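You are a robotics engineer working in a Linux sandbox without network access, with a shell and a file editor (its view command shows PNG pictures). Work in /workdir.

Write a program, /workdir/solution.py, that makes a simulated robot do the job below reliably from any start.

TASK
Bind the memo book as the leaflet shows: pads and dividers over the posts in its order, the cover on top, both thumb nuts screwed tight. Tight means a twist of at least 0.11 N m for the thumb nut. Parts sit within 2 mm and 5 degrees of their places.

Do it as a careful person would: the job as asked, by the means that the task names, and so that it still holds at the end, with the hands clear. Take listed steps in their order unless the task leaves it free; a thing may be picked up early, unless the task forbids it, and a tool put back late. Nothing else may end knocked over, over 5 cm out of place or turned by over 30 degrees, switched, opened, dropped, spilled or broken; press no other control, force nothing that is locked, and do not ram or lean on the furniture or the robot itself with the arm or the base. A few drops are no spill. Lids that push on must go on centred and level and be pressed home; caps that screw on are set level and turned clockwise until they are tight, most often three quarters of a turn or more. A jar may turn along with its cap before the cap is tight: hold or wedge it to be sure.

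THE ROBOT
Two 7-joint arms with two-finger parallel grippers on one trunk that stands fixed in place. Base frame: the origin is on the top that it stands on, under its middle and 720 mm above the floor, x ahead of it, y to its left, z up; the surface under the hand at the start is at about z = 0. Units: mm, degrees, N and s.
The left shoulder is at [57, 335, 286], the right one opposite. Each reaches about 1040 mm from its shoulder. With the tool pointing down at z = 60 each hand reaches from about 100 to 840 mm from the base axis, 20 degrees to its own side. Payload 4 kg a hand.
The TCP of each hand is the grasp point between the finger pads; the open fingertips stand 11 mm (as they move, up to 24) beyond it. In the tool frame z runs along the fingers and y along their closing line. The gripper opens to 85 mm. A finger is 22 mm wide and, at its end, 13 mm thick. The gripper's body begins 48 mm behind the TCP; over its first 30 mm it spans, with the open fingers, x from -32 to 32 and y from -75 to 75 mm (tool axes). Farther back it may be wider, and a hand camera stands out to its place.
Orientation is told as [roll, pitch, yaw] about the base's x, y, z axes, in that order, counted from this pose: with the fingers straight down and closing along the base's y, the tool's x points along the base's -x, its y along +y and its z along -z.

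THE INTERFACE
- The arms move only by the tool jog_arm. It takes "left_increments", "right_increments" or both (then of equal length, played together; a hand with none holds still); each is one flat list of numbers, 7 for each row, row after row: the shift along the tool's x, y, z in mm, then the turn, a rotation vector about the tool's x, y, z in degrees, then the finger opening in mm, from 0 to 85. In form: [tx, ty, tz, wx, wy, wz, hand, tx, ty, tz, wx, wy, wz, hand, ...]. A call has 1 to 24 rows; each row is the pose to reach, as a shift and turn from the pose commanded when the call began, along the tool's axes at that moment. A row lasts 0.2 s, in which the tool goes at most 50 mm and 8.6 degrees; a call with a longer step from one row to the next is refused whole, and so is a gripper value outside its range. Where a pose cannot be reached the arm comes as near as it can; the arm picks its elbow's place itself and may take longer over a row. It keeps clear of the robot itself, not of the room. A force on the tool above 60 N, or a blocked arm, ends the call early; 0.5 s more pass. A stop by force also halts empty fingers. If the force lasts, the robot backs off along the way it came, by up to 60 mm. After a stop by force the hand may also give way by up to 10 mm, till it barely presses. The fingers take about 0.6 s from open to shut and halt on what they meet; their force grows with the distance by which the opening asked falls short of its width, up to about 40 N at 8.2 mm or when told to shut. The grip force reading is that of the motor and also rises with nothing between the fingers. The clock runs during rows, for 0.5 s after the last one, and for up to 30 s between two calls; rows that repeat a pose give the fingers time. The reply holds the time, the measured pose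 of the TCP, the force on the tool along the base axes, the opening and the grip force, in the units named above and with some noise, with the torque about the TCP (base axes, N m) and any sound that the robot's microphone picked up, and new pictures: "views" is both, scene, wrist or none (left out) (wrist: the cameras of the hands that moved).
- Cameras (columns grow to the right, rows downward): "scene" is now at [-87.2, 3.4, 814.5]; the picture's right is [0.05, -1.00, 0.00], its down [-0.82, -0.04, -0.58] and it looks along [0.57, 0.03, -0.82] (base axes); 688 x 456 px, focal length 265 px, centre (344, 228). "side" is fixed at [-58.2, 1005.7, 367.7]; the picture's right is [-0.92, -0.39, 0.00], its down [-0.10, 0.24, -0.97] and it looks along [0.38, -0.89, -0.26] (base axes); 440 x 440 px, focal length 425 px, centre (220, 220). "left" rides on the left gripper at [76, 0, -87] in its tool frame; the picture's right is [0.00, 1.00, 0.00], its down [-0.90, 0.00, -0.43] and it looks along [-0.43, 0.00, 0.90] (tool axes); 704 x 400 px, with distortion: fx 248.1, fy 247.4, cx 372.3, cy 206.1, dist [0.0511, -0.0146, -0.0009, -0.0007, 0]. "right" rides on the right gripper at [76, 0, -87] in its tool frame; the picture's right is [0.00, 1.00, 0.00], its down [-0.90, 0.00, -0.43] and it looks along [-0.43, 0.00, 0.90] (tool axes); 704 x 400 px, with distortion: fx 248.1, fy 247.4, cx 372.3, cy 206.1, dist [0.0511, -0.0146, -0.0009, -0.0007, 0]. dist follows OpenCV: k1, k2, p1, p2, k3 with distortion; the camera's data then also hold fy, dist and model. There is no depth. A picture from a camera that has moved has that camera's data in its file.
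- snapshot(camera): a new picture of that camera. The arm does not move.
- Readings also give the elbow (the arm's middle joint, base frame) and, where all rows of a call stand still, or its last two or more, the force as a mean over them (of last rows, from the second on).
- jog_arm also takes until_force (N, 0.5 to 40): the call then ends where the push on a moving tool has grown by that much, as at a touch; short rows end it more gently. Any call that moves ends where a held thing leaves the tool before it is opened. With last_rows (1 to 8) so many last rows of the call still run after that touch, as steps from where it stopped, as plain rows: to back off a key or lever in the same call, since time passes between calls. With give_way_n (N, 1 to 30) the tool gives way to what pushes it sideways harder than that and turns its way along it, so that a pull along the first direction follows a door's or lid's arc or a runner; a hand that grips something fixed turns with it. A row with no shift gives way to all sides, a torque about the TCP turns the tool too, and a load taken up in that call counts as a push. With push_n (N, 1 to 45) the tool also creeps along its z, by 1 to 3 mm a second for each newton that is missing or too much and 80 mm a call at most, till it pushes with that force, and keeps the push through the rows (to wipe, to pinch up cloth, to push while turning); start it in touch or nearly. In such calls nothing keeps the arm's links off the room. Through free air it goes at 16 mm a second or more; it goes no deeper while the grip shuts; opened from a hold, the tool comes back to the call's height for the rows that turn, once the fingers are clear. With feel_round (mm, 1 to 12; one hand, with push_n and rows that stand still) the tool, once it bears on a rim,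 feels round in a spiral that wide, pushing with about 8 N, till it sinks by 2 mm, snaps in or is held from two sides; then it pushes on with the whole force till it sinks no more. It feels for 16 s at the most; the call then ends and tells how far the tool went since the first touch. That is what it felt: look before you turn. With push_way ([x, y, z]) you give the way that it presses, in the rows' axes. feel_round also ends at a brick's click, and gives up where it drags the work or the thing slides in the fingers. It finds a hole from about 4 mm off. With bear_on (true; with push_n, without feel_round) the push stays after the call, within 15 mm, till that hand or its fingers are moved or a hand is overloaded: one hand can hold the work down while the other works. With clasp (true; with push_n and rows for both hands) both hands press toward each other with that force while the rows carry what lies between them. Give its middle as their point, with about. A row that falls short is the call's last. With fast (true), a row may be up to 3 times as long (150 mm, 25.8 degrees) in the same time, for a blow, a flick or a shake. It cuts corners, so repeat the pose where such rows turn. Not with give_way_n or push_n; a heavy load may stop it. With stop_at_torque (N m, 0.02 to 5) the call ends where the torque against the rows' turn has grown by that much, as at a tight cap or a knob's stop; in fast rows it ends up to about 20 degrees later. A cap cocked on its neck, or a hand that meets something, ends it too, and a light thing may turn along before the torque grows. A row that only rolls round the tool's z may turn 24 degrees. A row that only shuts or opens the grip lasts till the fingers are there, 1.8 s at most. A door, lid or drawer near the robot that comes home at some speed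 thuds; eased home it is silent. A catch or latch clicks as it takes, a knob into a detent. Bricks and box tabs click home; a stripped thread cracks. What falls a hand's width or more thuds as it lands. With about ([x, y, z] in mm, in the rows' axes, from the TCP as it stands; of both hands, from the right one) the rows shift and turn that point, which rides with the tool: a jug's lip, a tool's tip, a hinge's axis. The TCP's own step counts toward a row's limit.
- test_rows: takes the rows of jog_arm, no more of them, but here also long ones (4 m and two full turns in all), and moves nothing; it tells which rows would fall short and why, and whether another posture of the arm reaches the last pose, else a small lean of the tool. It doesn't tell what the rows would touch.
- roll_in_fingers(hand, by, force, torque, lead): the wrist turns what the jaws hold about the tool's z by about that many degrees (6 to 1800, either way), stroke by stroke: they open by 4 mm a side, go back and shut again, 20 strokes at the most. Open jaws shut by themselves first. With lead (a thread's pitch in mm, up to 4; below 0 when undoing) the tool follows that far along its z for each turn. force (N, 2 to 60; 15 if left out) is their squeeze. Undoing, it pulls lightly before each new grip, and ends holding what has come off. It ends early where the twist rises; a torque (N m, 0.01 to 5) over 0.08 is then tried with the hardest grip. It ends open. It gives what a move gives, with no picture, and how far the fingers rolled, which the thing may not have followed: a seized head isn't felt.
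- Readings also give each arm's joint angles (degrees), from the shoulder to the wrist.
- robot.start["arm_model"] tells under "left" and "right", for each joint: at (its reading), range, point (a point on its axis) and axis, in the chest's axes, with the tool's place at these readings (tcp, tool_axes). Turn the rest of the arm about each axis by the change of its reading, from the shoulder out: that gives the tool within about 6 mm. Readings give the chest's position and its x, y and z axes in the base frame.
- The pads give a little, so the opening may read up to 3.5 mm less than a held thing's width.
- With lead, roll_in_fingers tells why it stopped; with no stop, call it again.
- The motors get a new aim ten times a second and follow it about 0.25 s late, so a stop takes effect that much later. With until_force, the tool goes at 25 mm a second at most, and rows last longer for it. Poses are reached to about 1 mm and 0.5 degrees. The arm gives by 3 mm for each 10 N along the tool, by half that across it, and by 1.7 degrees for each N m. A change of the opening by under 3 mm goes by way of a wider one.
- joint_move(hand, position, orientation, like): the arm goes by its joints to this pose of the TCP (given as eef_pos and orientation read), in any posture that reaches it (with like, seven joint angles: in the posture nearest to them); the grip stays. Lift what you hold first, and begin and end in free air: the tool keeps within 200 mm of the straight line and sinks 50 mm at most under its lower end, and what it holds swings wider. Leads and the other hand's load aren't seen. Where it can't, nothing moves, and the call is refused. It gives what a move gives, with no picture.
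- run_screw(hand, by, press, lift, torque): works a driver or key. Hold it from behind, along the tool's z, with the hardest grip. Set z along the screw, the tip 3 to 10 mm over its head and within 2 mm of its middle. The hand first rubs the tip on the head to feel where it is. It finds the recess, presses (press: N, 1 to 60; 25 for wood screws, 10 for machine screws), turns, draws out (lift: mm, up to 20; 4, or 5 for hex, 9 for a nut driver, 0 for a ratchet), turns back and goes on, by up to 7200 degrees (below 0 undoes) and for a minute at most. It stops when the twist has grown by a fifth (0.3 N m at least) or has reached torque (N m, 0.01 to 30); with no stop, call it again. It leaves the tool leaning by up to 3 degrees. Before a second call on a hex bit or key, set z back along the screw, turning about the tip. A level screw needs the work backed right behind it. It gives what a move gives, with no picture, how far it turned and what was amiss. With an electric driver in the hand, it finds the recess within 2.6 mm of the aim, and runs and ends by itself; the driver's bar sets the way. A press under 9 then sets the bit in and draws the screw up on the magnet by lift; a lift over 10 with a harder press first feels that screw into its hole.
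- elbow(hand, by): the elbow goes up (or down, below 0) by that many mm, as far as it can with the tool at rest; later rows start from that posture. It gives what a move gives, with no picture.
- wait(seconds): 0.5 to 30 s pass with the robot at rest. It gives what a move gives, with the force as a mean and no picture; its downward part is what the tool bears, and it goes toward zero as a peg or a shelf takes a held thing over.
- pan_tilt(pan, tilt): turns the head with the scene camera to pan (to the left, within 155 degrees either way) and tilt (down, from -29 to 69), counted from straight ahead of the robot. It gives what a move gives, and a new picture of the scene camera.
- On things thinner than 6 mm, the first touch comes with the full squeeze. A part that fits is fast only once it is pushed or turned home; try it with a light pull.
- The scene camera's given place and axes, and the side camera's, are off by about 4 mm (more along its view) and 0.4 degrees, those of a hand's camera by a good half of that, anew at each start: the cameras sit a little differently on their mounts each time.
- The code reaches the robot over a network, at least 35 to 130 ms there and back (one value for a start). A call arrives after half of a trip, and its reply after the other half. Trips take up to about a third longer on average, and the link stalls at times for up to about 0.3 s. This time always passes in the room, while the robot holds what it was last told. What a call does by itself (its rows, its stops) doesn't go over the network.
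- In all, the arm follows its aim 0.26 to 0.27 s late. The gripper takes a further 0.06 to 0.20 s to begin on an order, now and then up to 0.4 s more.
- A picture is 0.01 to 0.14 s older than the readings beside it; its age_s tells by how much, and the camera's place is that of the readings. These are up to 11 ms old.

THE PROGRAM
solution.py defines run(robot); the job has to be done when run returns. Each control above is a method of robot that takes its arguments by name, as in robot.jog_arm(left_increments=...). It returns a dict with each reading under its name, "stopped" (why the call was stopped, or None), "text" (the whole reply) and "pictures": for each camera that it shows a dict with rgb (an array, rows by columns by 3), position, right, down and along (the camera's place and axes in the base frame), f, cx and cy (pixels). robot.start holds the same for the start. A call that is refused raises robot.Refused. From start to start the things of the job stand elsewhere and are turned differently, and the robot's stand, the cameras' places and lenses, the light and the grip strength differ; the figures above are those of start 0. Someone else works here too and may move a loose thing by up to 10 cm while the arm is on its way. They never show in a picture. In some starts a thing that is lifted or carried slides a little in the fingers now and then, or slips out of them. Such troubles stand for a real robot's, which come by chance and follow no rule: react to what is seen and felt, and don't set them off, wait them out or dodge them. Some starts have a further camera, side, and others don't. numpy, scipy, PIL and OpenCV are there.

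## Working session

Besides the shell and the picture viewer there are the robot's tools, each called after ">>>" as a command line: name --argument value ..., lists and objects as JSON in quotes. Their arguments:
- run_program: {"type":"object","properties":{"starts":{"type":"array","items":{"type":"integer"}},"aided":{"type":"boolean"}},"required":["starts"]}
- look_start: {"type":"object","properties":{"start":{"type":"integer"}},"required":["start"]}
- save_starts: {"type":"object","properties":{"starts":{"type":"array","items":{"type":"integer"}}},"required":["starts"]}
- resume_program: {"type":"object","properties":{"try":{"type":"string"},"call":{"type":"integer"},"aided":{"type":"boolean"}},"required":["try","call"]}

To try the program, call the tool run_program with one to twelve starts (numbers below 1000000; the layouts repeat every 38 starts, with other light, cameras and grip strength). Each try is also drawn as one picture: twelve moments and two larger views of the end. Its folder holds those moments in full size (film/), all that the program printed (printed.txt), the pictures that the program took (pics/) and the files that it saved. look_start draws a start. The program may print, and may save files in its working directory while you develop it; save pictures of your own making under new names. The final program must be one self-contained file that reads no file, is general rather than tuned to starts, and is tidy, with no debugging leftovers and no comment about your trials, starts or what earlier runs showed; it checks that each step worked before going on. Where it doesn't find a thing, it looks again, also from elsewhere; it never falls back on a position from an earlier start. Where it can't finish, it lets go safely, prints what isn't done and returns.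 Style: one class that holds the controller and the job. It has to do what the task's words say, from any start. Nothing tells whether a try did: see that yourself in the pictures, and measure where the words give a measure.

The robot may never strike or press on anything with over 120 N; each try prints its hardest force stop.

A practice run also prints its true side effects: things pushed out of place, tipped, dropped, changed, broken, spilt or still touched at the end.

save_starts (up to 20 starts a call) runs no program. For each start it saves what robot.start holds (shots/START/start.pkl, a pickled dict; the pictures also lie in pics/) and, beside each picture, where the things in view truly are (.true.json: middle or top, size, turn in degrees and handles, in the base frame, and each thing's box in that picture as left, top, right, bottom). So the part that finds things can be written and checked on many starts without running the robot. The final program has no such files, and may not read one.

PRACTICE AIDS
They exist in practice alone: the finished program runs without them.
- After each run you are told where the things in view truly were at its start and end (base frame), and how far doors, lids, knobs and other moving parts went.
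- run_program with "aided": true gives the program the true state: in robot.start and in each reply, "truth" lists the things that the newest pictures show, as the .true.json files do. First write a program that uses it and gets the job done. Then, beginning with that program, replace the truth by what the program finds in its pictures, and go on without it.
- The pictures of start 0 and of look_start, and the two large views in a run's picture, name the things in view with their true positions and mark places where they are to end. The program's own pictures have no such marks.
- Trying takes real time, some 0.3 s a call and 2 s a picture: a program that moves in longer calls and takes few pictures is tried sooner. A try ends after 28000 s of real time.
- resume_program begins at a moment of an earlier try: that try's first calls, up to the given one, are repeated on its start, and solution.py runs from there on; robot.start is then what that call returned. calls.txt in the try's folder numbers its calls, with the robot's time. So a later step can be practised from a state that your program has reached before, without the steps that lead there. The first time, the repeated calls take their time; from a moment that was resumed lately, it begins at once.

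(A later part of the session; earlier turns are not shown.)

```bash
cd /workdir; cat dev/parts/e_find.py
```

```text
# -------------------------------------------------------------------------------------------------- finding things

CELL = 3.0


def plan_of(views, material, centre, radius, z, cover=()):
    """A plan of where a material is seen on a level, nearer pictures counting more, and of what is seen at all."""
    steps = np.arange(-radius, radius + 1, CELL)
    points = np.dstack([*np.meshgrid(centre[0] + steps, centre[1] + steps), np.full((len(steps),) * 2, z)])
    total, weight = np.zeros(points.shape[:2]), np.zeros(points.shape[:2])
    for view in views:
        pixels = project(view, points)
        seen = (sample(view.free, pixels, False) > 0) & ~is_hidden(view, points, cover)
        share = seen * (300 / np.linalg.norm(points - camera_pose(view)[:3, 3], axis=-1)) ** 4
        total, weight = total + share * sample(likeness(view, material), pixels), weight + share
    return SimpleNamespace(points=points, value=(total / (weight + 1e-3)).astype(np.float32), seen=weight > 2e-3)


def rectangles_on(plan, size, yaws, count, least, spacing=30.0):
    """The best places for a rectangle that is filled with a plan's material and stands out from what is round it."""
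    reach = int(np.hypot(*size[:2]) / 2 / CELL) + 4
    offsets = np.dstack(np.mgrid[-reach:reach + 1, -reach:reach + 1][::-1]) * CELL
    scores = []
    for yaw in yaws:
        beyond = (np.abs(offsets @ turn(UP * yaw)[:2, :2]) - np.array(size[:2]) / 2).max(-1)
        inside, border = ramp(beyond, 0, -4), ramp(beyond, 0, 3) * ramp(beyond, 12, 8)
        kernel = (inside / inside.sum() - 0.8 * border / border.sum()).astype(np.float32)
        scores.append(cv2.filter2D(plan.value, -1, kernel, borderType=cv2.BORDER_CONSTANT))
    best, which, found = np.max(scores, axis=0), np.argmax(scores, axis=0), []
    while len(found) < count and best.max() > least:
        cell = np.unravel_index(best.argmax(), best.shape)
        found.append(SimpleNamespace(pose=frame(plan.points[cell], turn(UP * yaws[which[cell]])), fill=float(best[cell])))
        best[np.linalg.norm(plan.points - plan.points[cell], axis=-1) < spacing] = 0
    return found


def views_of(views, point, most=3):
    """The nearest views that show a point."""
    showing = [view for view in views if sample(view.free, project(view, [[point]]), False)[0, 0]]
    return sorted(showing, key=lambda view: np.linalg.norm(camera_pose(view)[:3, 3] - point))[:most]


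def face_points(name, inset=4.0):
    length, width, height = SHEET_SIZE[name]
    return grid(np.linspace(-1, 1, 15) * (length / 2 - inset), np.linspace(-1, 1, 7) * (width / 2 - inset), [height / 2])


def seen_values(views, points, image_of, cover=()):
    """The values that the views show at those points that are not hidden from them."""
    values = []
    for view in views:
        pixels = project(view, points)[:, None]
        values.append(sample(image_of(view), pixels)[(sample(view.free, pixels, False)[:, 0] > 0)
                                                     & ~is_hidden(view, points, cover), 0])
    return np.concatenate(values)


def material_of(name):
    return "pad" if name in PADS else name


def contrast(views, pose, first, second, cover):
    """How much two patches of a sheet's face differ in colour, or None where one of them is hidden."""
    gaps = []
    for view in views:
        colours = [seen_values([view], apply(pose, patch), lambda seen: seen.image, cover) for patch in (first, second)]
        if min(len(colour) for colour in colours) > 2:
            gaps.append(np.linalg.norm(np.median(colours[0], axis=0) - np.median(colours[1], axis=0)))
    return np.mean(gaps) if gaps else None


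def judge_sheet(views, name, pose, cover=()):
    """A sheet at a pose, with a score up to 1 for how well its edges, colour, tab and label agree with the views."""
    material, top = material_of(name), [SHEET_SIZE[name][2] / 2]
    edges = support(views, SHEET_OUTLINES[name], pose, material, cover)
    face = seen_values(views, apply(pose, face_points(name)), lambda view: likeness(view, material), cover)
    score = (0.75 * edges.rim + 0.25 * edges.marks) * ramp(face.sum() / (len(face) + 3), 0.1, 0.6) * ramp(edges.in_view, 0.05, 0.5)
    label = contrast(views, pose, grid((-24, -12, 12, 24), (-1, -16), top), grid((-45, -35, 35, 45), (0, -10, -20), top), cover)
    if label is not None and name not in DIVIDERS:
        score *= 1 - 0.5 * (ramp(label, 45, 20) if name == "cover" else ramp(label, 60, 100))
    tab = grid((63, 66, 69), TAB_PLACE.get(name, TAB_PLACE["orange"]) + np.array([-4, 4]), top)
    step = contrast(views, pose, tab, tab - [14, 0, 0], cover)
    if step is not None and name != "cover":
        score *= 1 - (0.3 * ramp(step, 35, 70) if name in DIVIDERS else 0.25 * ramp(step, 18, 8))
    return SimpleNamespace(name=name, pose=pose, score=float(score))


def fit_sheet(views, name, guesses, cover=(), leeway=(12, 12, 10, 15, 8, 12), reaches=(13, 7, 4, 2.5)):
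    """The best pose of a sheet that can be reached from some guesses; its holes tell which way round it lies."""
    plain, material, fits = slab_outline(SHEET_SIZE[name]), material_of(name), []
    for guess in guesses:
        pose = fit_outline(views, plain, guess, leeway, reaches[:-1], material, cover)
        for way in (pose, pose @ HALF_TURN):
            way = fit_outline(views, SHEET_OUTLINES[name], way, leeway, reaches[-1:], material, cover)
            fits.append(judge_sheet(views, name, way, cover))
        if max(fit.score for fit in fits) > 0.87:
            break
    return max(fits, key=lambda fit: fit.score)


def in_any_light(views, fit, expected, cover=()):
    """A sheet's fit; where glare spoils its colour, its rim and holes alone may show that it lies where it is expected."""
    if fit.score > 0.7:
        return fit
    pose = fit_outline(views, SHEET_OUTLINES[fit.name], expected, (2, 2, 2, 2, 2, 1.5), (5, 2.5, 2.5), None, cover)
    edges = support(views, SHEET_OUTLINES[fit.name], pose, None, cover)
    plain = edges.rim > 0.8 and edges.marks > 0.6 and edges.in_view > 0.6
    return SimpleNamespace(name=fit.name, pose=pose, score=0.75) if plain else fit


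def leanings(pose, name):
    """Guesses at how a sheet may lie that was seen on a plan."""
    if name in DIVIDERS:
        ways = ((0, 4, 0, 0), (-14, 4, 0, 0), (14, 4, 0, 0), (0, -14, 0, 0), (0, -3, 20, 0), (0, -3, -20, 0))
    else:
        ways = ((0, -3, 0, 0), (0, 6, 0, 0), (0, 0, 25, 0), (0, 0, -25, 0), (0, -11, 0, 0), (0, 0, 0, 11), (0, 0, 0, -11))
    return [pose @ frame((x, 0, z), turn([roll, pitch, 0])) for x, z, roll, pitch in ways]


def steep_guesses(views, name, centre, radius, cover, skip):
    """Guesses at sheets that stand on a long side against something; on a plan they look narrow from most places."""
    plan = plan_of(views, material_of(name), centre, radius, centre[2] + 12, cover)
    plan.value[skip(plan.points)] = 0
    return [[guess.pose @ frame((0, 0, z), turn([roll, 0, 0])) for roll, z in ((75, 0), (-75, 0), (50, -4), (-50, -4))]
            for width in (22, 44) for guess in rectangles_on(plan, (118, width), np.arange(0, 180, 6), 5 if name in PADS else 2, 0.12)]


def stands_steeply(pose):
    return abs(pose[2, 1]) > 0.68


def colour_votes(views, sheet, cover=()):
    """Evidence for each name; the walls of a pad's holes keep their hue where the light bleaches its face."""
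    walls = np.vstack([np.r_[hole, 1.0] + circle(8) * radius for hole in HOLES for radius in (1.0, 2.2)])
    votes = np.zeros(len(SHEET_SIZE))
    for points, weight in ((face_points(sheet.name), 1.0), (walls, 0.5)):
        tints = seen_values(views, apply(sheet.pose, points), lambda view: view.tint, cover)
        strength = ramp(np.linalg.norm(tints, axis=1), 0.05, 0.15)
        for index, (hue, spread) in enumerate(SHEET_HUES[name] for name in SHEET_SIZE):
            votes[index] += weight * (strength * np.exp(-(wrap(heading(tints.T) - hue) / spread) ** 2)).sum() / len(points)
    return votes


def sheet_box(sheet):
    return box(sheet.pose, SHEET_SIZE[sheet.name])


def same_place(first, second):
    along = abs(first[:3, 0] @ second[:3, 0])
    return np.linalg.norm((first - second)[:2, 3]) < 22 and along > 0.93


def best_fit(sighting):
    return max(sighting.fits.values(), key=lambda fit: fit.score)


def may_be(sighting, material, pose):
    """Whether a fit may show the same sheet as a sighting; in some light a pad looks like the orange or the cover."""
    return any(same_place(fit.pose, pose) and (kind == material or {material, kind} in ({"pad", "orange"}, {"pad", "cover"}))
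               for kind, fit in sighting.fits.items())


def find_sheets(views, names, known, centre, radius, cover, skip):
    """Sightings of sheets round a place, each with its fits as the materials that it might be of and colour votes."""
    sightings = []
    for name in {material_of(name): name for name in sorted(names, key=lambda name: name in DIVIDERS)}.values():
        material = material_of(name)
        plan = plan_of(views, material, centre, radius + 60, centre[2], cover)
        plan.value[skip(plan.points)] = 0
        guesses = [[sheet.pose] for sheet in known if material_of(sheet.name) == material]
        guesses += [leanings(guess.pose, name) for guess in rectangles_on(
            plan, SHEET_SIZE[name], np.arange(0, 180, 6), 8 if name in PADS else 3, 0.05 if name in DIVIDERS else 0.15)]
        if any(material_of(other) == material for other in set(names) - {sheet.name for sheet in known}) and radius < 300:
            guesses += steep_guesses(views, name, centre, radius, cover, skip)
        tops = [best_fit(seen) for seen in sightings if name in DIVIDERS]
        for poses in guesses:
            place, near = poses[0][:3, 3], views_of(views, poses[0][:3, 3])
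            sure = [seen.fits[material] for seen in sightings if material in seen.fits and seen.fits[material].score > 0.84]
            if not near or np.linalg.norm((place - centre)[:2]) > radius * 1.42 \
                    or any(box_distance(place * [1, 1, 0] + UP * fit.pose[2, 3], sheet_box(fit)) < 3 for fit in sure):
                continue
            above = [*cover, *(sheet_box(top) for top in tops if top.name not in DIVIDERS and top.score > 0.6
                               and not (same_place(top.pose, poses[0]) and material == "orange"))]
            fit = fit_sheet(near, name, poses, above)
            fit = in_any_light(near, fit, poses[0], above) if len(poses) == 1 else fit
            if fit.score < (0.6 if stands_steeply(fit.pose) else 0.4) or not -8 < fit.pose[2, 3] < max(centre[2], 15) + 30 or skip(fit.pose[:3, 3]):
                continue
            seen = next((seen for seen in sightings if may_be(seen, material, fit.pose)), None)
            if seen is None:
                sightings.append(SimpleNamespace(fits={material: fit}, votes=colour_votes(near, fit, above), views=views))
            elif material not in seen.fits or fit.score > seen.fits[material].score:
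                seen.fits[material] = fit
    return sightings


def merge_sightings(known, sightings, views, centre, radius, cover):
    """Known sheets as new sightings confirm them; those that should show in the views but don't lose their credit."""
    merged, left = [], list(sightings)
    for sheet in known:
        rim = apply(sheet.pose, face_points(sheet.name, 0))
        framed = len(seen_values(views, rim, lambda view: view.light, cover)) > 0.9 * len(rim) \
            and np.linalg.norm((sheet.pose[:3, 3] - centre)[:2]) < radius
        twins = [index for index, seen in enumerate(left) if may_be(seen, material_of(sheet.name), sheet.pose)]
        if twins:
            twin = left.pop(twins[0])
            better = twin if best_fit(twin).score > sheet.score - 0.25 * framed else sheet
            merged.append(SimpleNamespace(fits=better.fits, views=better.views, votes=0.6 * sheet.votes + twin.votes))
        else:
            fits = {kind: SimpleNamespace(**{**vars(fit), "score": fit.score * (0.55 if framed else 1)}) for kind, fit in sheet.fits.items()}
            merged.append(SimpleNamespace(fits=fits, views=sheet.views, votes=sheet.votes))
    return merged + left


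def name_sheets(sightings, names):
    """Gives each name to the sighting that suits it best, all at once."""
    gain = np.zeros((len(sightings), len(names)))
    for (row, seen), (column, name) in itertools.product(enumerate(sightings), enumerate(names)):
        if material_of(name) in seen.fits:
            share = seen.votes[list(SHEET_SIZE).index(name)] / (seen.votes.max() + 0.15)
            gain[row, column] = seen.fits[material_of(name)].score * (0.4 + 0.6 * share)
    sheets = {}
    for row, column in zip(*linear_sum_assignment(-gain)):
        if gain[row, column] > 0.3:
            fit = sightings[row].fits[material_of(names[column])]
            sheets[names[column]] = SimpleNamespace(**{**vars(fit), **vars(sightings[row]), "name": names[column]})
    return sheets


def fit_slab(views, size, guess, cover):
    """How well a level wooden board fits near a pose, and where; its ends are often hidden, so it is tried along its length."""
    outline, fits = slab_outline(size, spacing=7.0), []
    for x in (0, -1, 1, -2, 2):
        pose = fit_outline(views, outline, guess @ frame((x * size[0] / 16, 0, 0)), (15, 10, 0, 0, 0, 5), (14, 7, 4, 2.5), "wood", cover)
        fits.append((support(views, outline, pose, "wood", cover).rim - 0.02 * abs(x), pose))
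    return max(fits, key=lambda fit: fit[0])


def find_slabs(views, size, yaw, centre, radius, count, cover):
    """Level wooden boards of a size, as fit_slab tells them."""
    plan = plan_of(views, "wood", centre, radius, size[2], cover)
    plan.value[~plan.seen] = 0.35
    guesses = [shifted(guess.pose, -UP * size[2] / 2) for guess in rectangles_on(plan, size, np.arange(-30, 31, 3) + yaw, count, 0.25, size[0] * 0.7)]
    return [fit_slab(views_of(views, guess[:3, 3], 4) or views, size, guess, cover) for guess in guesses]


def cap_evidence(views, pose, cover):
    """Above zero where a nut's z points to its plain cap, below zero where it points to its bore."""
    def roughness(view):
        return np.hypot(*view.slopes)[..., :2].mean(-1) / (view.image[..., :2].mean(-1) + 20)

    evidence = 0.0
    for view, end in itertools.product(views, (1, -1)):
        if end * unit(camera_pose(view)[:3, 3] - pose[:3, 3]) @ pose[:3, 2] > 0.3:
            middle = np.vstack([circle(8) * radius for radius in (1.5, 3)]) + UP * end * NUT_HEIGHT / 2
            values = seen_values([view], apply(pose, middle), roughness, cover)
            evidence += end * np.clip((0.068 - values.mean()) / 0.03, -1, 1) if len(values) == len(middle) else 0
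    return evidence


def fit_nut(views, pose, cover=(), reaches=(10, 5, 2.5)):
    """A nut near a pose, standing or lying as that is; its frame lies in its middle, with z toward its cap."""
    standing = tilt_of(pose[:3, 2]) < 45
    pose = fit_outline(views, NUT_OUTLINE, pose, (8, 8, 0.3, 0, 0, 0) if standing else (0.3, 8, 8, 20, 0, 0), reaches, "brass", cover)
    return SimpleNamespace(name="nut", pose=pose, standing=standing, score=support(views, NUT_OUTLINE, pose, "brass", cover).rim)


def right_way_round(views, pose, cover):
    return pose @ frame(rotation=turn([180, 0, 0])) if cap_evidence(views, pose, cover) < -0.3 else pose


def find_nuts(views, centre, radius, cover, skip, ground):
    """Thumb nuts round a place, at about its height; ground tells the heights at which one may rest."""
    plan, nuts = plan_of(views, "brass", centre, radius, centre[2] + 10, cover), []
    plan.value[skip(plan.points)] = 0
    for guess in rectangles_on(plan, (20, 20), [0], 5, 0.12, 22):
        near, foot = views_of(views, guess.pose[:3, 3]), guess.pose[:3, 3] * [1, 1, 0]
        starts = [start for level in ground(foot) for start in (
            frame(foot + UP * (level + NUT_HEIGHT / 2)),
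            *(frame(foot + UP * (level + NUT_RADIUS), turn(UP * yaw) @ turn([0, 90, 0])) for yaw in range(0, 180, 30)))]
        if near:
            nut = max((fit_nut(near, start, cover) for start in starts), key=lambda fit: fit.score + 0.05 * fit.standing)
            nut.pose, nut.score, nut.views = right_way_round(near, nut.pose, cover), nut.score * ramp(guess.fill, 0.05, 0.3), views
            nuts.append(nut)
    return [nut for nut in nuts if nut.score > 0.5]


def jig_boxes(book):
    """The walls, the bed and the ears of the jig that holds the back cover."""
    parts = [((x * 63, 0, -2), (4, 68, 12)) for x in (-1, 1)] + [((x * 46.5, y * 32, -2), (37, 4, 12)) for x in (-1, 1) for y in (-1, 1)] \
        + [((0, 0, -5.5), (130, 68, 5)), ((0, 0, -4), (172, 22, 8))]
    return [box(book @ frame(place), size) for place, size in parts]


def book_walls(book):
    return [(pose, half - [1, 1, 0]) for pose, half in jig_boxes(book)[:6]]


def find_book(views):
    """The back cover: a plain crimson slab with two posts on it."""
    best = SimpleNamespace(score=0.0)
    for view in views:
        plan = plan_of([view], "crimson", (330, 0), 720, BOOK_FACE)
        for guess in rectangles_on(plan, (116, 54), np.arange(-120, -59, 6), 3, 0.45):
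            pose = fit_outline([view], BACK_COVER, guess.pose, (10, 10, 0, 0, 0, 8), (6, 4, 2.5), "crimson")
            near = views_of(views, pose[:3, 3])
            inside = seen_values(near or [view], apply(pose, face_points("cover", 8)), lambda seen: likeness(seen, "crimson"))
            beside = seen_values([view], apply(pose, grid((-110, 0, 110), (-55, 55), [0])), lambda seen: np.linalg.norm(seen.tint, axis=-1))
            score = support([view], BACK_COVER, pose, "crimson").rim * guess.fill * inside.sum() / (len(inside) + 3) \
                * (0.5 + 0.5 * (beside < 0.06).sum() / 6)
            if score > best.score:
                best = SimpleNamespace(pose=pose, score=score)
    return best


def calibrate_on_book(views, book, leeway):
    """The book's pose and the camera's place on its hand, from views that are shifted and turned against each other."""
    stated, posts, fits = views[0].mount, post_outline(0), []
    book = fit_outline(views, BACK_COVER, book, np.array(leeway) * 2, (24, 12), "crimson")
    book = max((book, book @ HALF_TURN), key=lambda pose: support(
        views, posts, fit_outline(views, posts, pose, (4, 4, 3, 0, 0, 2), (8, 4, 2.5))).rim)
    for depth in (0, -3.5, 3.5):
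        pose, mount = book, stated @ frame((0, 0, depth))
        for outline, reaches in ((BACK_COVER, (8, 5)), (np.vstack([BACK_COVER, posts]), (4, 2.5)), (posts, (2.5, 2.5))):
            pose, mount = fit_mount(views, outline, pose, mount, leeway, reaches, book_walls(pose))
        fits.append(SimpleNamespace(book=pose, mount=mount, score=support(views, posts, pose).rim))
    return max(fits, key=lambda fit: fit.score)
```

```bash
cd /workdir; cat dev/parts/g_grasp.py; python -c "import black" ; python -c "import yapf"; python -c "import autopep8"; python -c "import pyflakes"
```

```text
# ------------------------------------------------------------------------------------------------- planning grasps

HAND_BODY = hand_spheres(0)[6:]
TABLE = box(frame((0, 0, -50)), (4000, 4000, 100))


def title(name):
    return {"cover": "front cover", "nut": "thumb nut"}.get(name) or f"{name} {'pad' if name in PADS else 'divider'}"


def width_of(name):
    return 2 * NUT_RADIUS if name == "nut" else SHEET_SIZE[name][1]


def boxes_of(thing):
    """Boxes that fill a sheet, a nut or a wooden board."""
    pose = thing.pose
    if thing.name == "nut":
        return [box(pose, (2 * NUT_RADIUS, 2 * NUT_RADIUS, NUT_HEIGHT))]
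    if thing.name == "rest":
        return [box(pose, REST_SIZE), *(box(pose @ frame((0, y, 9)), (REST_SIZE[0], 8, 12)) for y in (-50, 50))]
    if thing.name == "nut board":
        return [box(pose, NUT_BOARD_SIZE), *(box(pose @ frame((x, 0, 8)), (24, 8, 8)) for x in (-28, 28))]
    tabs = [box(pose @ frame((65.5, TAB_PLACE[thing.name], 0)), (13, 18, 2))] if thing.name in DIVIDERS else []
    return [sheet_box(thing), *tabs]


def corners_of(thing):
    return np.vstack([apply(pose, grid(*[(-1, 1)] * 3) * half) for pose, half in boxes_of(thing)])


def gap_between(first, second):
    return min(box_distance(corners_of(one), solid).min() for one, other in ((first, second), (second, first)) for solid in boxes_of(other))


def height_map(solids, centre, radius=120, cell=1.0):
    """The height of the table or of the highest box on it, over a square round a place."""
    steps = np.arange(-radius, radius + cell, cell)
    feet = np.dstack([*np.meshgrid(centre[0] + steps, centre[1] + steps), np.zeros((len(steps),) * 2)])
    heights = np.zeros(feet.shape[:2], np.float32)
    for pose, half in solids:
        if box_distance(centre, (pose, half)) < radius * 1.5:
            foot, reach = apply(inverse(pose), feet), 1 / np.where(np.abs(pose[2, :3]) < 1e-6, 1e-6, pose[2, :3])
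            first, second = (-half - foot) * reach, (half - foot) * reach
            enter, leave = np.minimum(first, second).max(-1), np.maximum(first, second).min(-1)
            heights = np.maximum(heights, np.where(enter < leave, leave, 0).astype(np.float32))
    return SimpleNamespace(corner=centre[:2] - radius, cell=cell, heights={0: heights})


def height_at(ground, points, margin=0):
    """The ground's height under points, with everything on it widened by a margin."""
    if margin not in ground.heights:
        size = 2 * round(margin / ground.cell) + 1
        ground.heights[margin] = cv2.dilate(ground.heights[0], cv2.getStructuringElement(cv2.MORPH_ELLIPSE, (size, size)))
    heights = ground.heights[margin]
    cells = np.clip(np.round((points[..., :2] - ground.corner) / ground.cell).astype(int), 0, len(heights) - 1)
    return heights[cells[..., 1], cells[..., 0]]


def lies_on(upper, lower):
    """Whether a thing lies on a sheet, wholly or with an edge."""
    if upper.name == "nut":
        points = upper.pose[None, :3, 3]
    else:
        length, width, height = SHEET_SIZE[upper.name]
        points = apply(upper.pose, grid(np.linspace(-1, 1, 40) * (length / 2 - 2), np.linspace(-1, 1, 20) * (width / 2 - 2), [height / 2]))
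    under = height_at(height_map(boxes_of(lower), lower.pose[:3, 3], 80), points)
    bias = 3 * ((lower.name in DIVIDERS) - (upper.name in DIVIDERS))
    return bool(under.any() and (points[:, 2] - under)[under > 0].mean() + bias > 1)


def underside_of(name):
    length, width, height = SHEET_SIZE[name]
    return grid(np.linspace(-1, 1, 30) * (length / 2 - 1.5), np.linspace(-1, 1, 14) * (width / 2 - 1.5), [-height / 2])


def grounded(sheet, ground):
    """A sheet's pose, moved a little till it rests on the ground; quite level where the ground is so."""
    flat = dropped(sheet.name, sheet.pose, ground)
    if tilt_of(flat[:3, 2]) < 0.2 and max(pose_gap(flat, sheet.pose)) < 3:
        return flat
    underside = apply(sheet.pose, underside_of(sheet.name))
    gap = (underside[:, 2] - height_at(ground, underside)).min()
    return shifted(sheet.pose, -UP * gap) if -3 < gap < 4 else sheet.pose


def dropped(name, pose, ground):
    """The pose in which a sheet would come to rest on the ground under a pose."""
    level, points = frame(pose[:3, 3] * [1, 1, 0], turn(UP * heading(pose[:3, 0]))), underside_of(name) * [1, 1, 0]
    rise_x, rise_y, height = linprog(UP, -(points + UP), -height_at(ground, apply(level, points)), bounds=(None, None)).x
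    return level @ frame(UP * (height + SHEET_SIZE[name][2] / 2), turn(np.degrees(np.arctan([rise_y, -rise_x, 0]))))


def finger_points(opening):
    """Points on both fingertips and on the fingers' outer sides, in the tool frame."""
    half, tip = opening / 2, fingertip(opening)
    finger = np.vstack([grid(np.linspace(-11, 11, 6), half + np.linspace(0.5, 9.5, 4), [tip]),
                        *(grid((-x, 0, x), [half + y], [tip - z]) for x, y, z in ((11, 13, 7), (13, 18, 28), (20, 26, 40)))])
    return np.vstack([finger, finger * [1, -1, 1]])


def finger_room(ground, tools, openings, margin, table=0.0):
    """How much farther each tool could go along its z before its fingers meet the table or come near a thing on it."""
    fingers = np.vstack([finger_points(opening) for opening in openings])
    points = np.einsum("nij,kj->nki", tools[:, :3, :3], fingers) + tools[:, None, :3, 3]
    heights = height_at(ground, points, margin)
    return (points[..., 2] - np.where(heights > 0, heights + 0.4, table)).min(1) / -tools[:, 2, 2]


def weigh_grasps(ground, tools, costs, width, opening, full_bite, enough):
    """The tools as grasps, each drawn back as far as the ground needs it; their fingertips may bear lightly on the table."""
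    room, sure_room, depth = (np.minimum(0, finger_room(ground, tools, (width, opening), margin, table))
                              for margin, table in ((1, 0), (3, 0), (1, -0.8)))
    bite = full_bite + room
    costs = costs + 10 * ramp(bite, enough, 0) + 2.5 * ramp(room - sure_room, 0, enough) + 0.5 * ramp(room, 0, -5)
    return [SimpleNamespace(tool=tools[i] @ frame((0, 0, depth[i])), cost=costs[i], width=width, opening=opening, bite=bite[i])
            for i in np.flatnonzero(bite > max(1.3, enough - 6))]


def sheet_grasps(name, pose, ground):
    """Ways to take a sheet across its width: along it, rolled about its length and pitched about the closing line.

    Square fingertips do not grip with their very ends, but pitched ones grip with their lowest corners.
    """
    _, width, height = SHEET_SIZE[name]
    offsets, grasps = np.arange(-52, 53, 4.0), []
    upright_roll = np.degrees(np.arctan2(-pose[2, 1], pose[2, 2]))
    wanted = min(height + 2.7, 6.5)
    for roll, pitch in itertools.product(sorted({0, -2.5, 2.5, -5, 5, *np.round(upright_roll * np.array([0.25, 0.5, 0.75, 1]))}), range(-30, 31, 10)):
        rotation = turn([roll, 0, 0]) @ turn([0, pitch, 0]) @ TOOL_DOWN
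        rims = np.array([[0, -width, height], [0, width, height]]) / 2 @ rotation
        span = np.abs(rotation[:, 1]) @ [0, width, height]
        depth = (rims[:, 2] - rims[:, 0] * rotation[0, 2] / rotation[0, 0]).max() + wanted - fingertip(span)
        tools = np.array([pose @ frame((x, 0, 0), rotation) @ frame((0, 0, depth)) for x in offsets])
        costs = (offsets / 28) ** 2 + abs(roll) / 9 + abs(pitch) / 14 + tilt_of(tools[0, :3, 2]) / 60
        bite = wanted + (11 * np.tan(np.radians(abs(pitch))) if pitch else -1.8)
        for play, extra in ((13, 0), (7, 0.9)) if tilt_of(tools[0, :3, 2]) < 42 else ():
            grasps += weigh_grasps(ground, tools, costs + extra, span, span + play, bite, min(height, 4.5))
    return grasps


def pinch_grasps(sheet, ground):
    """Ways to take a sheet that stands steeply on a long side: by its two faces, over its upper edge."""
    _, width, height = SHEET_SIZE[sheet.name]
    upper, offsets = np.sign(sheet.pose[2, 1]), np.arange(-32, 33, 8.0)
    tools = np.array([sheet.pose @ frame((x, upper * width / 2, 0), turn([90 * upper, 0, 0])) @ frame((0, 0, 15 - fingertip(height)))
                      for x in offsets])
    return [grasp for play, extra in ((24, 1), (12, 2))
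            for grasp in weigh_grasps(ground, tools, (offsets / 28) ** 2 + extra, height, height + play, 15.0, 11.0)]


def nut_grasps(nut, ground):
    """Ways to take a nut by its round side; a lying one is taken at a slant, so that the wrist can turn it upright.

    One that has rolled against something can only be taken by its ends, and laid down where there is more room.
    """
    middle, axis, grasps = nut.pose[:3, 3], heading(nut.pose[:3, 2]), []
    if nut.standing:
        kinds = [(grid(np.arange(0, 180, 15), (0, -15, 15, -28, 28), [0]), 2 * NUT_RADIUS, 0)]
    else:
        kinds = [(grid([axis], (-15, 0, 10, 20, 30, 40, 50), [0]), 2 * NUT_RADIUS, 0),
                 (grid([axis + 90], (0, -15, 15), (0, -4, 4, -7, 7)), NUT_HEIGHT, 6)]
    for (ways, width, dearer), (play, extra) in itertools.product(kinds, ((20, 0), (9, 1))):
        tools = np.array([tool_pose(middle, yaw, pitch) @ frame((x, 0, 3.5 - fingertip(width))) for yaw, pitch, x in ways])
        grasps += weigh_grasps(ground, tools, np.abs(ways[:, 1:]) @ [1 / 14, 1 / 10] + dearer + extra, width, width + play, 11.0, 11.0)
    return grasps


def grasps_of(thing, ground):
    """All ways to take a thing, each with the thing's pose in the hand."""
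    if thing.name == "nut":
        pose, grasps = thing.pose, nut_grasps(thing, ground)
    elif stands_steeply(thing.pose):
        pose, grasps = thing.pose, pinch_grasps(thing, ground)
    else:
        pose = grounded(thing, ground)
        grasps = sheet_grasps(thing.name, pose, ground)
    for grasp in grasps:
        grasp.grip = inverse(grasp.tool) @ pose
    return grasps


def pushing_tools(spot, facing, shifts, ground, highest):
    """Poses, upright or leaning and with their costs, from which the shut fingertips can sweep low over a spot."""
    tools = []
    for ahead, aside in ((0, 0), (0, 25), (0, -25), (25, 0), (25, 25), (25, -25)):
        rotation = turn(ahead * np.cross(UP, facing) + aside * facing) @ tool_pose(spot, heading(facing))[:3, :3]
        tool = frame(spot - (16 + ahead / 6) * facing, rotation) @ frame((0, 0, -fingertip(0)))
        tool = shifted(tool, UP * rotation[2, 2] * finger_room(ground, np.array([shifted(tool, shift) for shift in shifts]), [0], 2, 0.5).min())
        if apply(tool, finger_points(0))[:, 2].min() < highest:
            tools.append((np.hypot(ahead, aside) / 30, tool))
    return tools


def slide(name, pose, spot, step, ground, count):
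    """The poses through which a pushed sheet slides, step by step, till it meets an edge or has to climb.

    A long side sticks to the finger that pushes it: if it had to rise, the sheet would be stood on its edge.
    """
    poses, stay_low = [pose], [(0, 0, 0)] + [spot] * int(abs(spot[1]) > SHEET_SIZE[name][1] / 2 - 1)
    while len(poses) <= count:
        underside, then = apply(poses[-1], underside_of(name)) + step, dropped(name, shifted(poses[-1], step), ground)
        rise = (apply(then, stay_low) - apply(pose, stay_low))[:, 2].max()
        if (height_at(ground, underside) > np.maximum(underside[:, 2], 0) + 2).any() or rise > 1.5:
            break
        poses.append(then)
    return poses


def sheet_pushes(sheet, ground):
    """Ways to shove a sheet with the shut fingertips, each with the pose in which it would then lie."""
    pose, half, pushes = grounded(sheet, ground), np.array(SHEET_SIZE[sheet.name]) / 2, []
    sides = [(0, -1), (1, -1), (1, 1)] + [(0, 1)] * (sheet.name not in DIVIDERS)
    for (axis, sign), slant in itertools.product(sides, (0, -18, 18)):
        inward = -sign * np.eye(3)[axis]
        spot = -half[axis] / np.cos(np.radians(slant)) * (turn(UP * slant) @ inward) + UP * half[2]
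        facing = unit(pose[:3, :3] @ inward * [1, 1, 0])
        step = 5 * turn(UP * slant) @ facing
        poses = slide(sheet.name, pose, spot, step, ground, 17)
        for count in range(6, len(poses) - 1, 5):
            shifts, highest = np.outer(range(count + 2), step), min(apply(each, spot)[2] for each in poses[:count + 1]) - 1.3
            pushes.append(SimpleNamespace(tools=pushing_tools(apply(pose, spot) * [1, 1, 0], facing, shifts, ground, highest),
                                          shift=shifts[-1], result=poses[count], cost=2 + count / 10 + abs(slant) / 30))
    return pushes


def overhang(name, grip, width):
    """How far the fingertips stand out under a sheet that they hold."""
    tips = apply(inverse(grip), grid((-11, 11), (-width / 2, width / 2), [fingertip(width)]))
    return -tips[:, 2].min() - SHEET_SIZE[name][2] / 2


def by_its_ends(grip):
    """Whether the fingers hold a nut by its ends, or a sheet by its faces."""
    return abs(grip[1, 2]) > 0.95


def level_pitch(grip):
    """The tool's pitch at which a held sheet's length is level, or a held nut upright."""
    return 0.0 if by_its_ends(grip) else np.degrees(np.arctan2(grip[0, 2], -grip[2, 2]))


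def setting_pitch(grip):
    """As near to that as the table lets the hand and its camera come."""
    return float(np.clip(level_pitch(grip), -35, 55))


def setting_tool(held, yaw):
    """How the tool is turned to lay a held thing down; a sheet that is held by its faces leans, so as to lie face up."""
    roll = -35 * np.sign(held.grip[1, 2]) if held.name != "nut" and by_its_ends(held.grip) else 0
    return tool_pose((0, 0, 0), yaw, setting_pitch(held.grip)) @ frame(rotation=turn([roll, 0, 0]))


def hanging_depth(held, tool):
    """How far the fingertips or the held thing reach below the TCP."""
    corners = corners_of(SimpleNamespace(name=held.name, pose=tool @ held.grip))
    return tool[2, 3] - np.vstack([corners, apply(tool, finger_points(held.width))])[:, 2].min()


def same_grasp(first, second):
    return np.linalg.norm((first - second)[:3, 3]) < 11 and abs(first[:3, 1] @ second[:3, 1]) > 0.97


def fit_held(view, name, guess):
    """A thing between the fingers, which may have slid or swung since it was last seen there."""
    if name == "nut":
        leeway, slips = (1.2, 1.2, 1.5, 1, 1, 0), [frame((0, 0, z)) for z in (0, 6)]
        poses = [fit_outline([view], NUT_OUTLINE, view.tool @ slip @ inverse(view.tool) @ guess, leeway, (8, 4, 2.5), "brass") for slip in slips]
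        fits = [SimpleNamespace(pose=pose, score=support([view], NUT_OUTLINE, pose, "brass").rim) for pose in poses]
        return fits[int(fits[1].score > fits[0].score + 0.1)]
    near = fit_sheet([view], name, [guess], leeway=(4, 1, 3, 4, 4, 1), reaches=(6, 4, 2.5, 2.5))
    if near.score > 0.8:
        return near
    slips = [guess @ frame((x, 0, 0), turn([0, pitch, 0])) for x, pitch in itertools.product((0, -9, 9, -18, 18), (0, -10, 10))]
    return max((near, fit_sheet([view], name, slips, leeway=(10, 1, 5, 8, 10, 1), reaches=(16, 8, 4, 2.5))), key=lambda fit: fit.score)Traceback (most recent call last):
  File "<string>", line 1, in <module>
    import black
ModuleNotFoundError: No module named 'black'
Traceback (most recent call last):
  File "<string>", line 1, in <module>
    import yapf
ModuleNotFoundError: No module named 'yapf'
Traceback (most recent call last):
  File "<string>", line 1, in <module>
    import autopep8
ModuleNotFoundError: No module named 'autopep8'
Traceback (most recent call last):
  File "<string>", line 1, in <module>
    import pyflakes
ModuleNotFoundError: No module named 'pyflakes'
```

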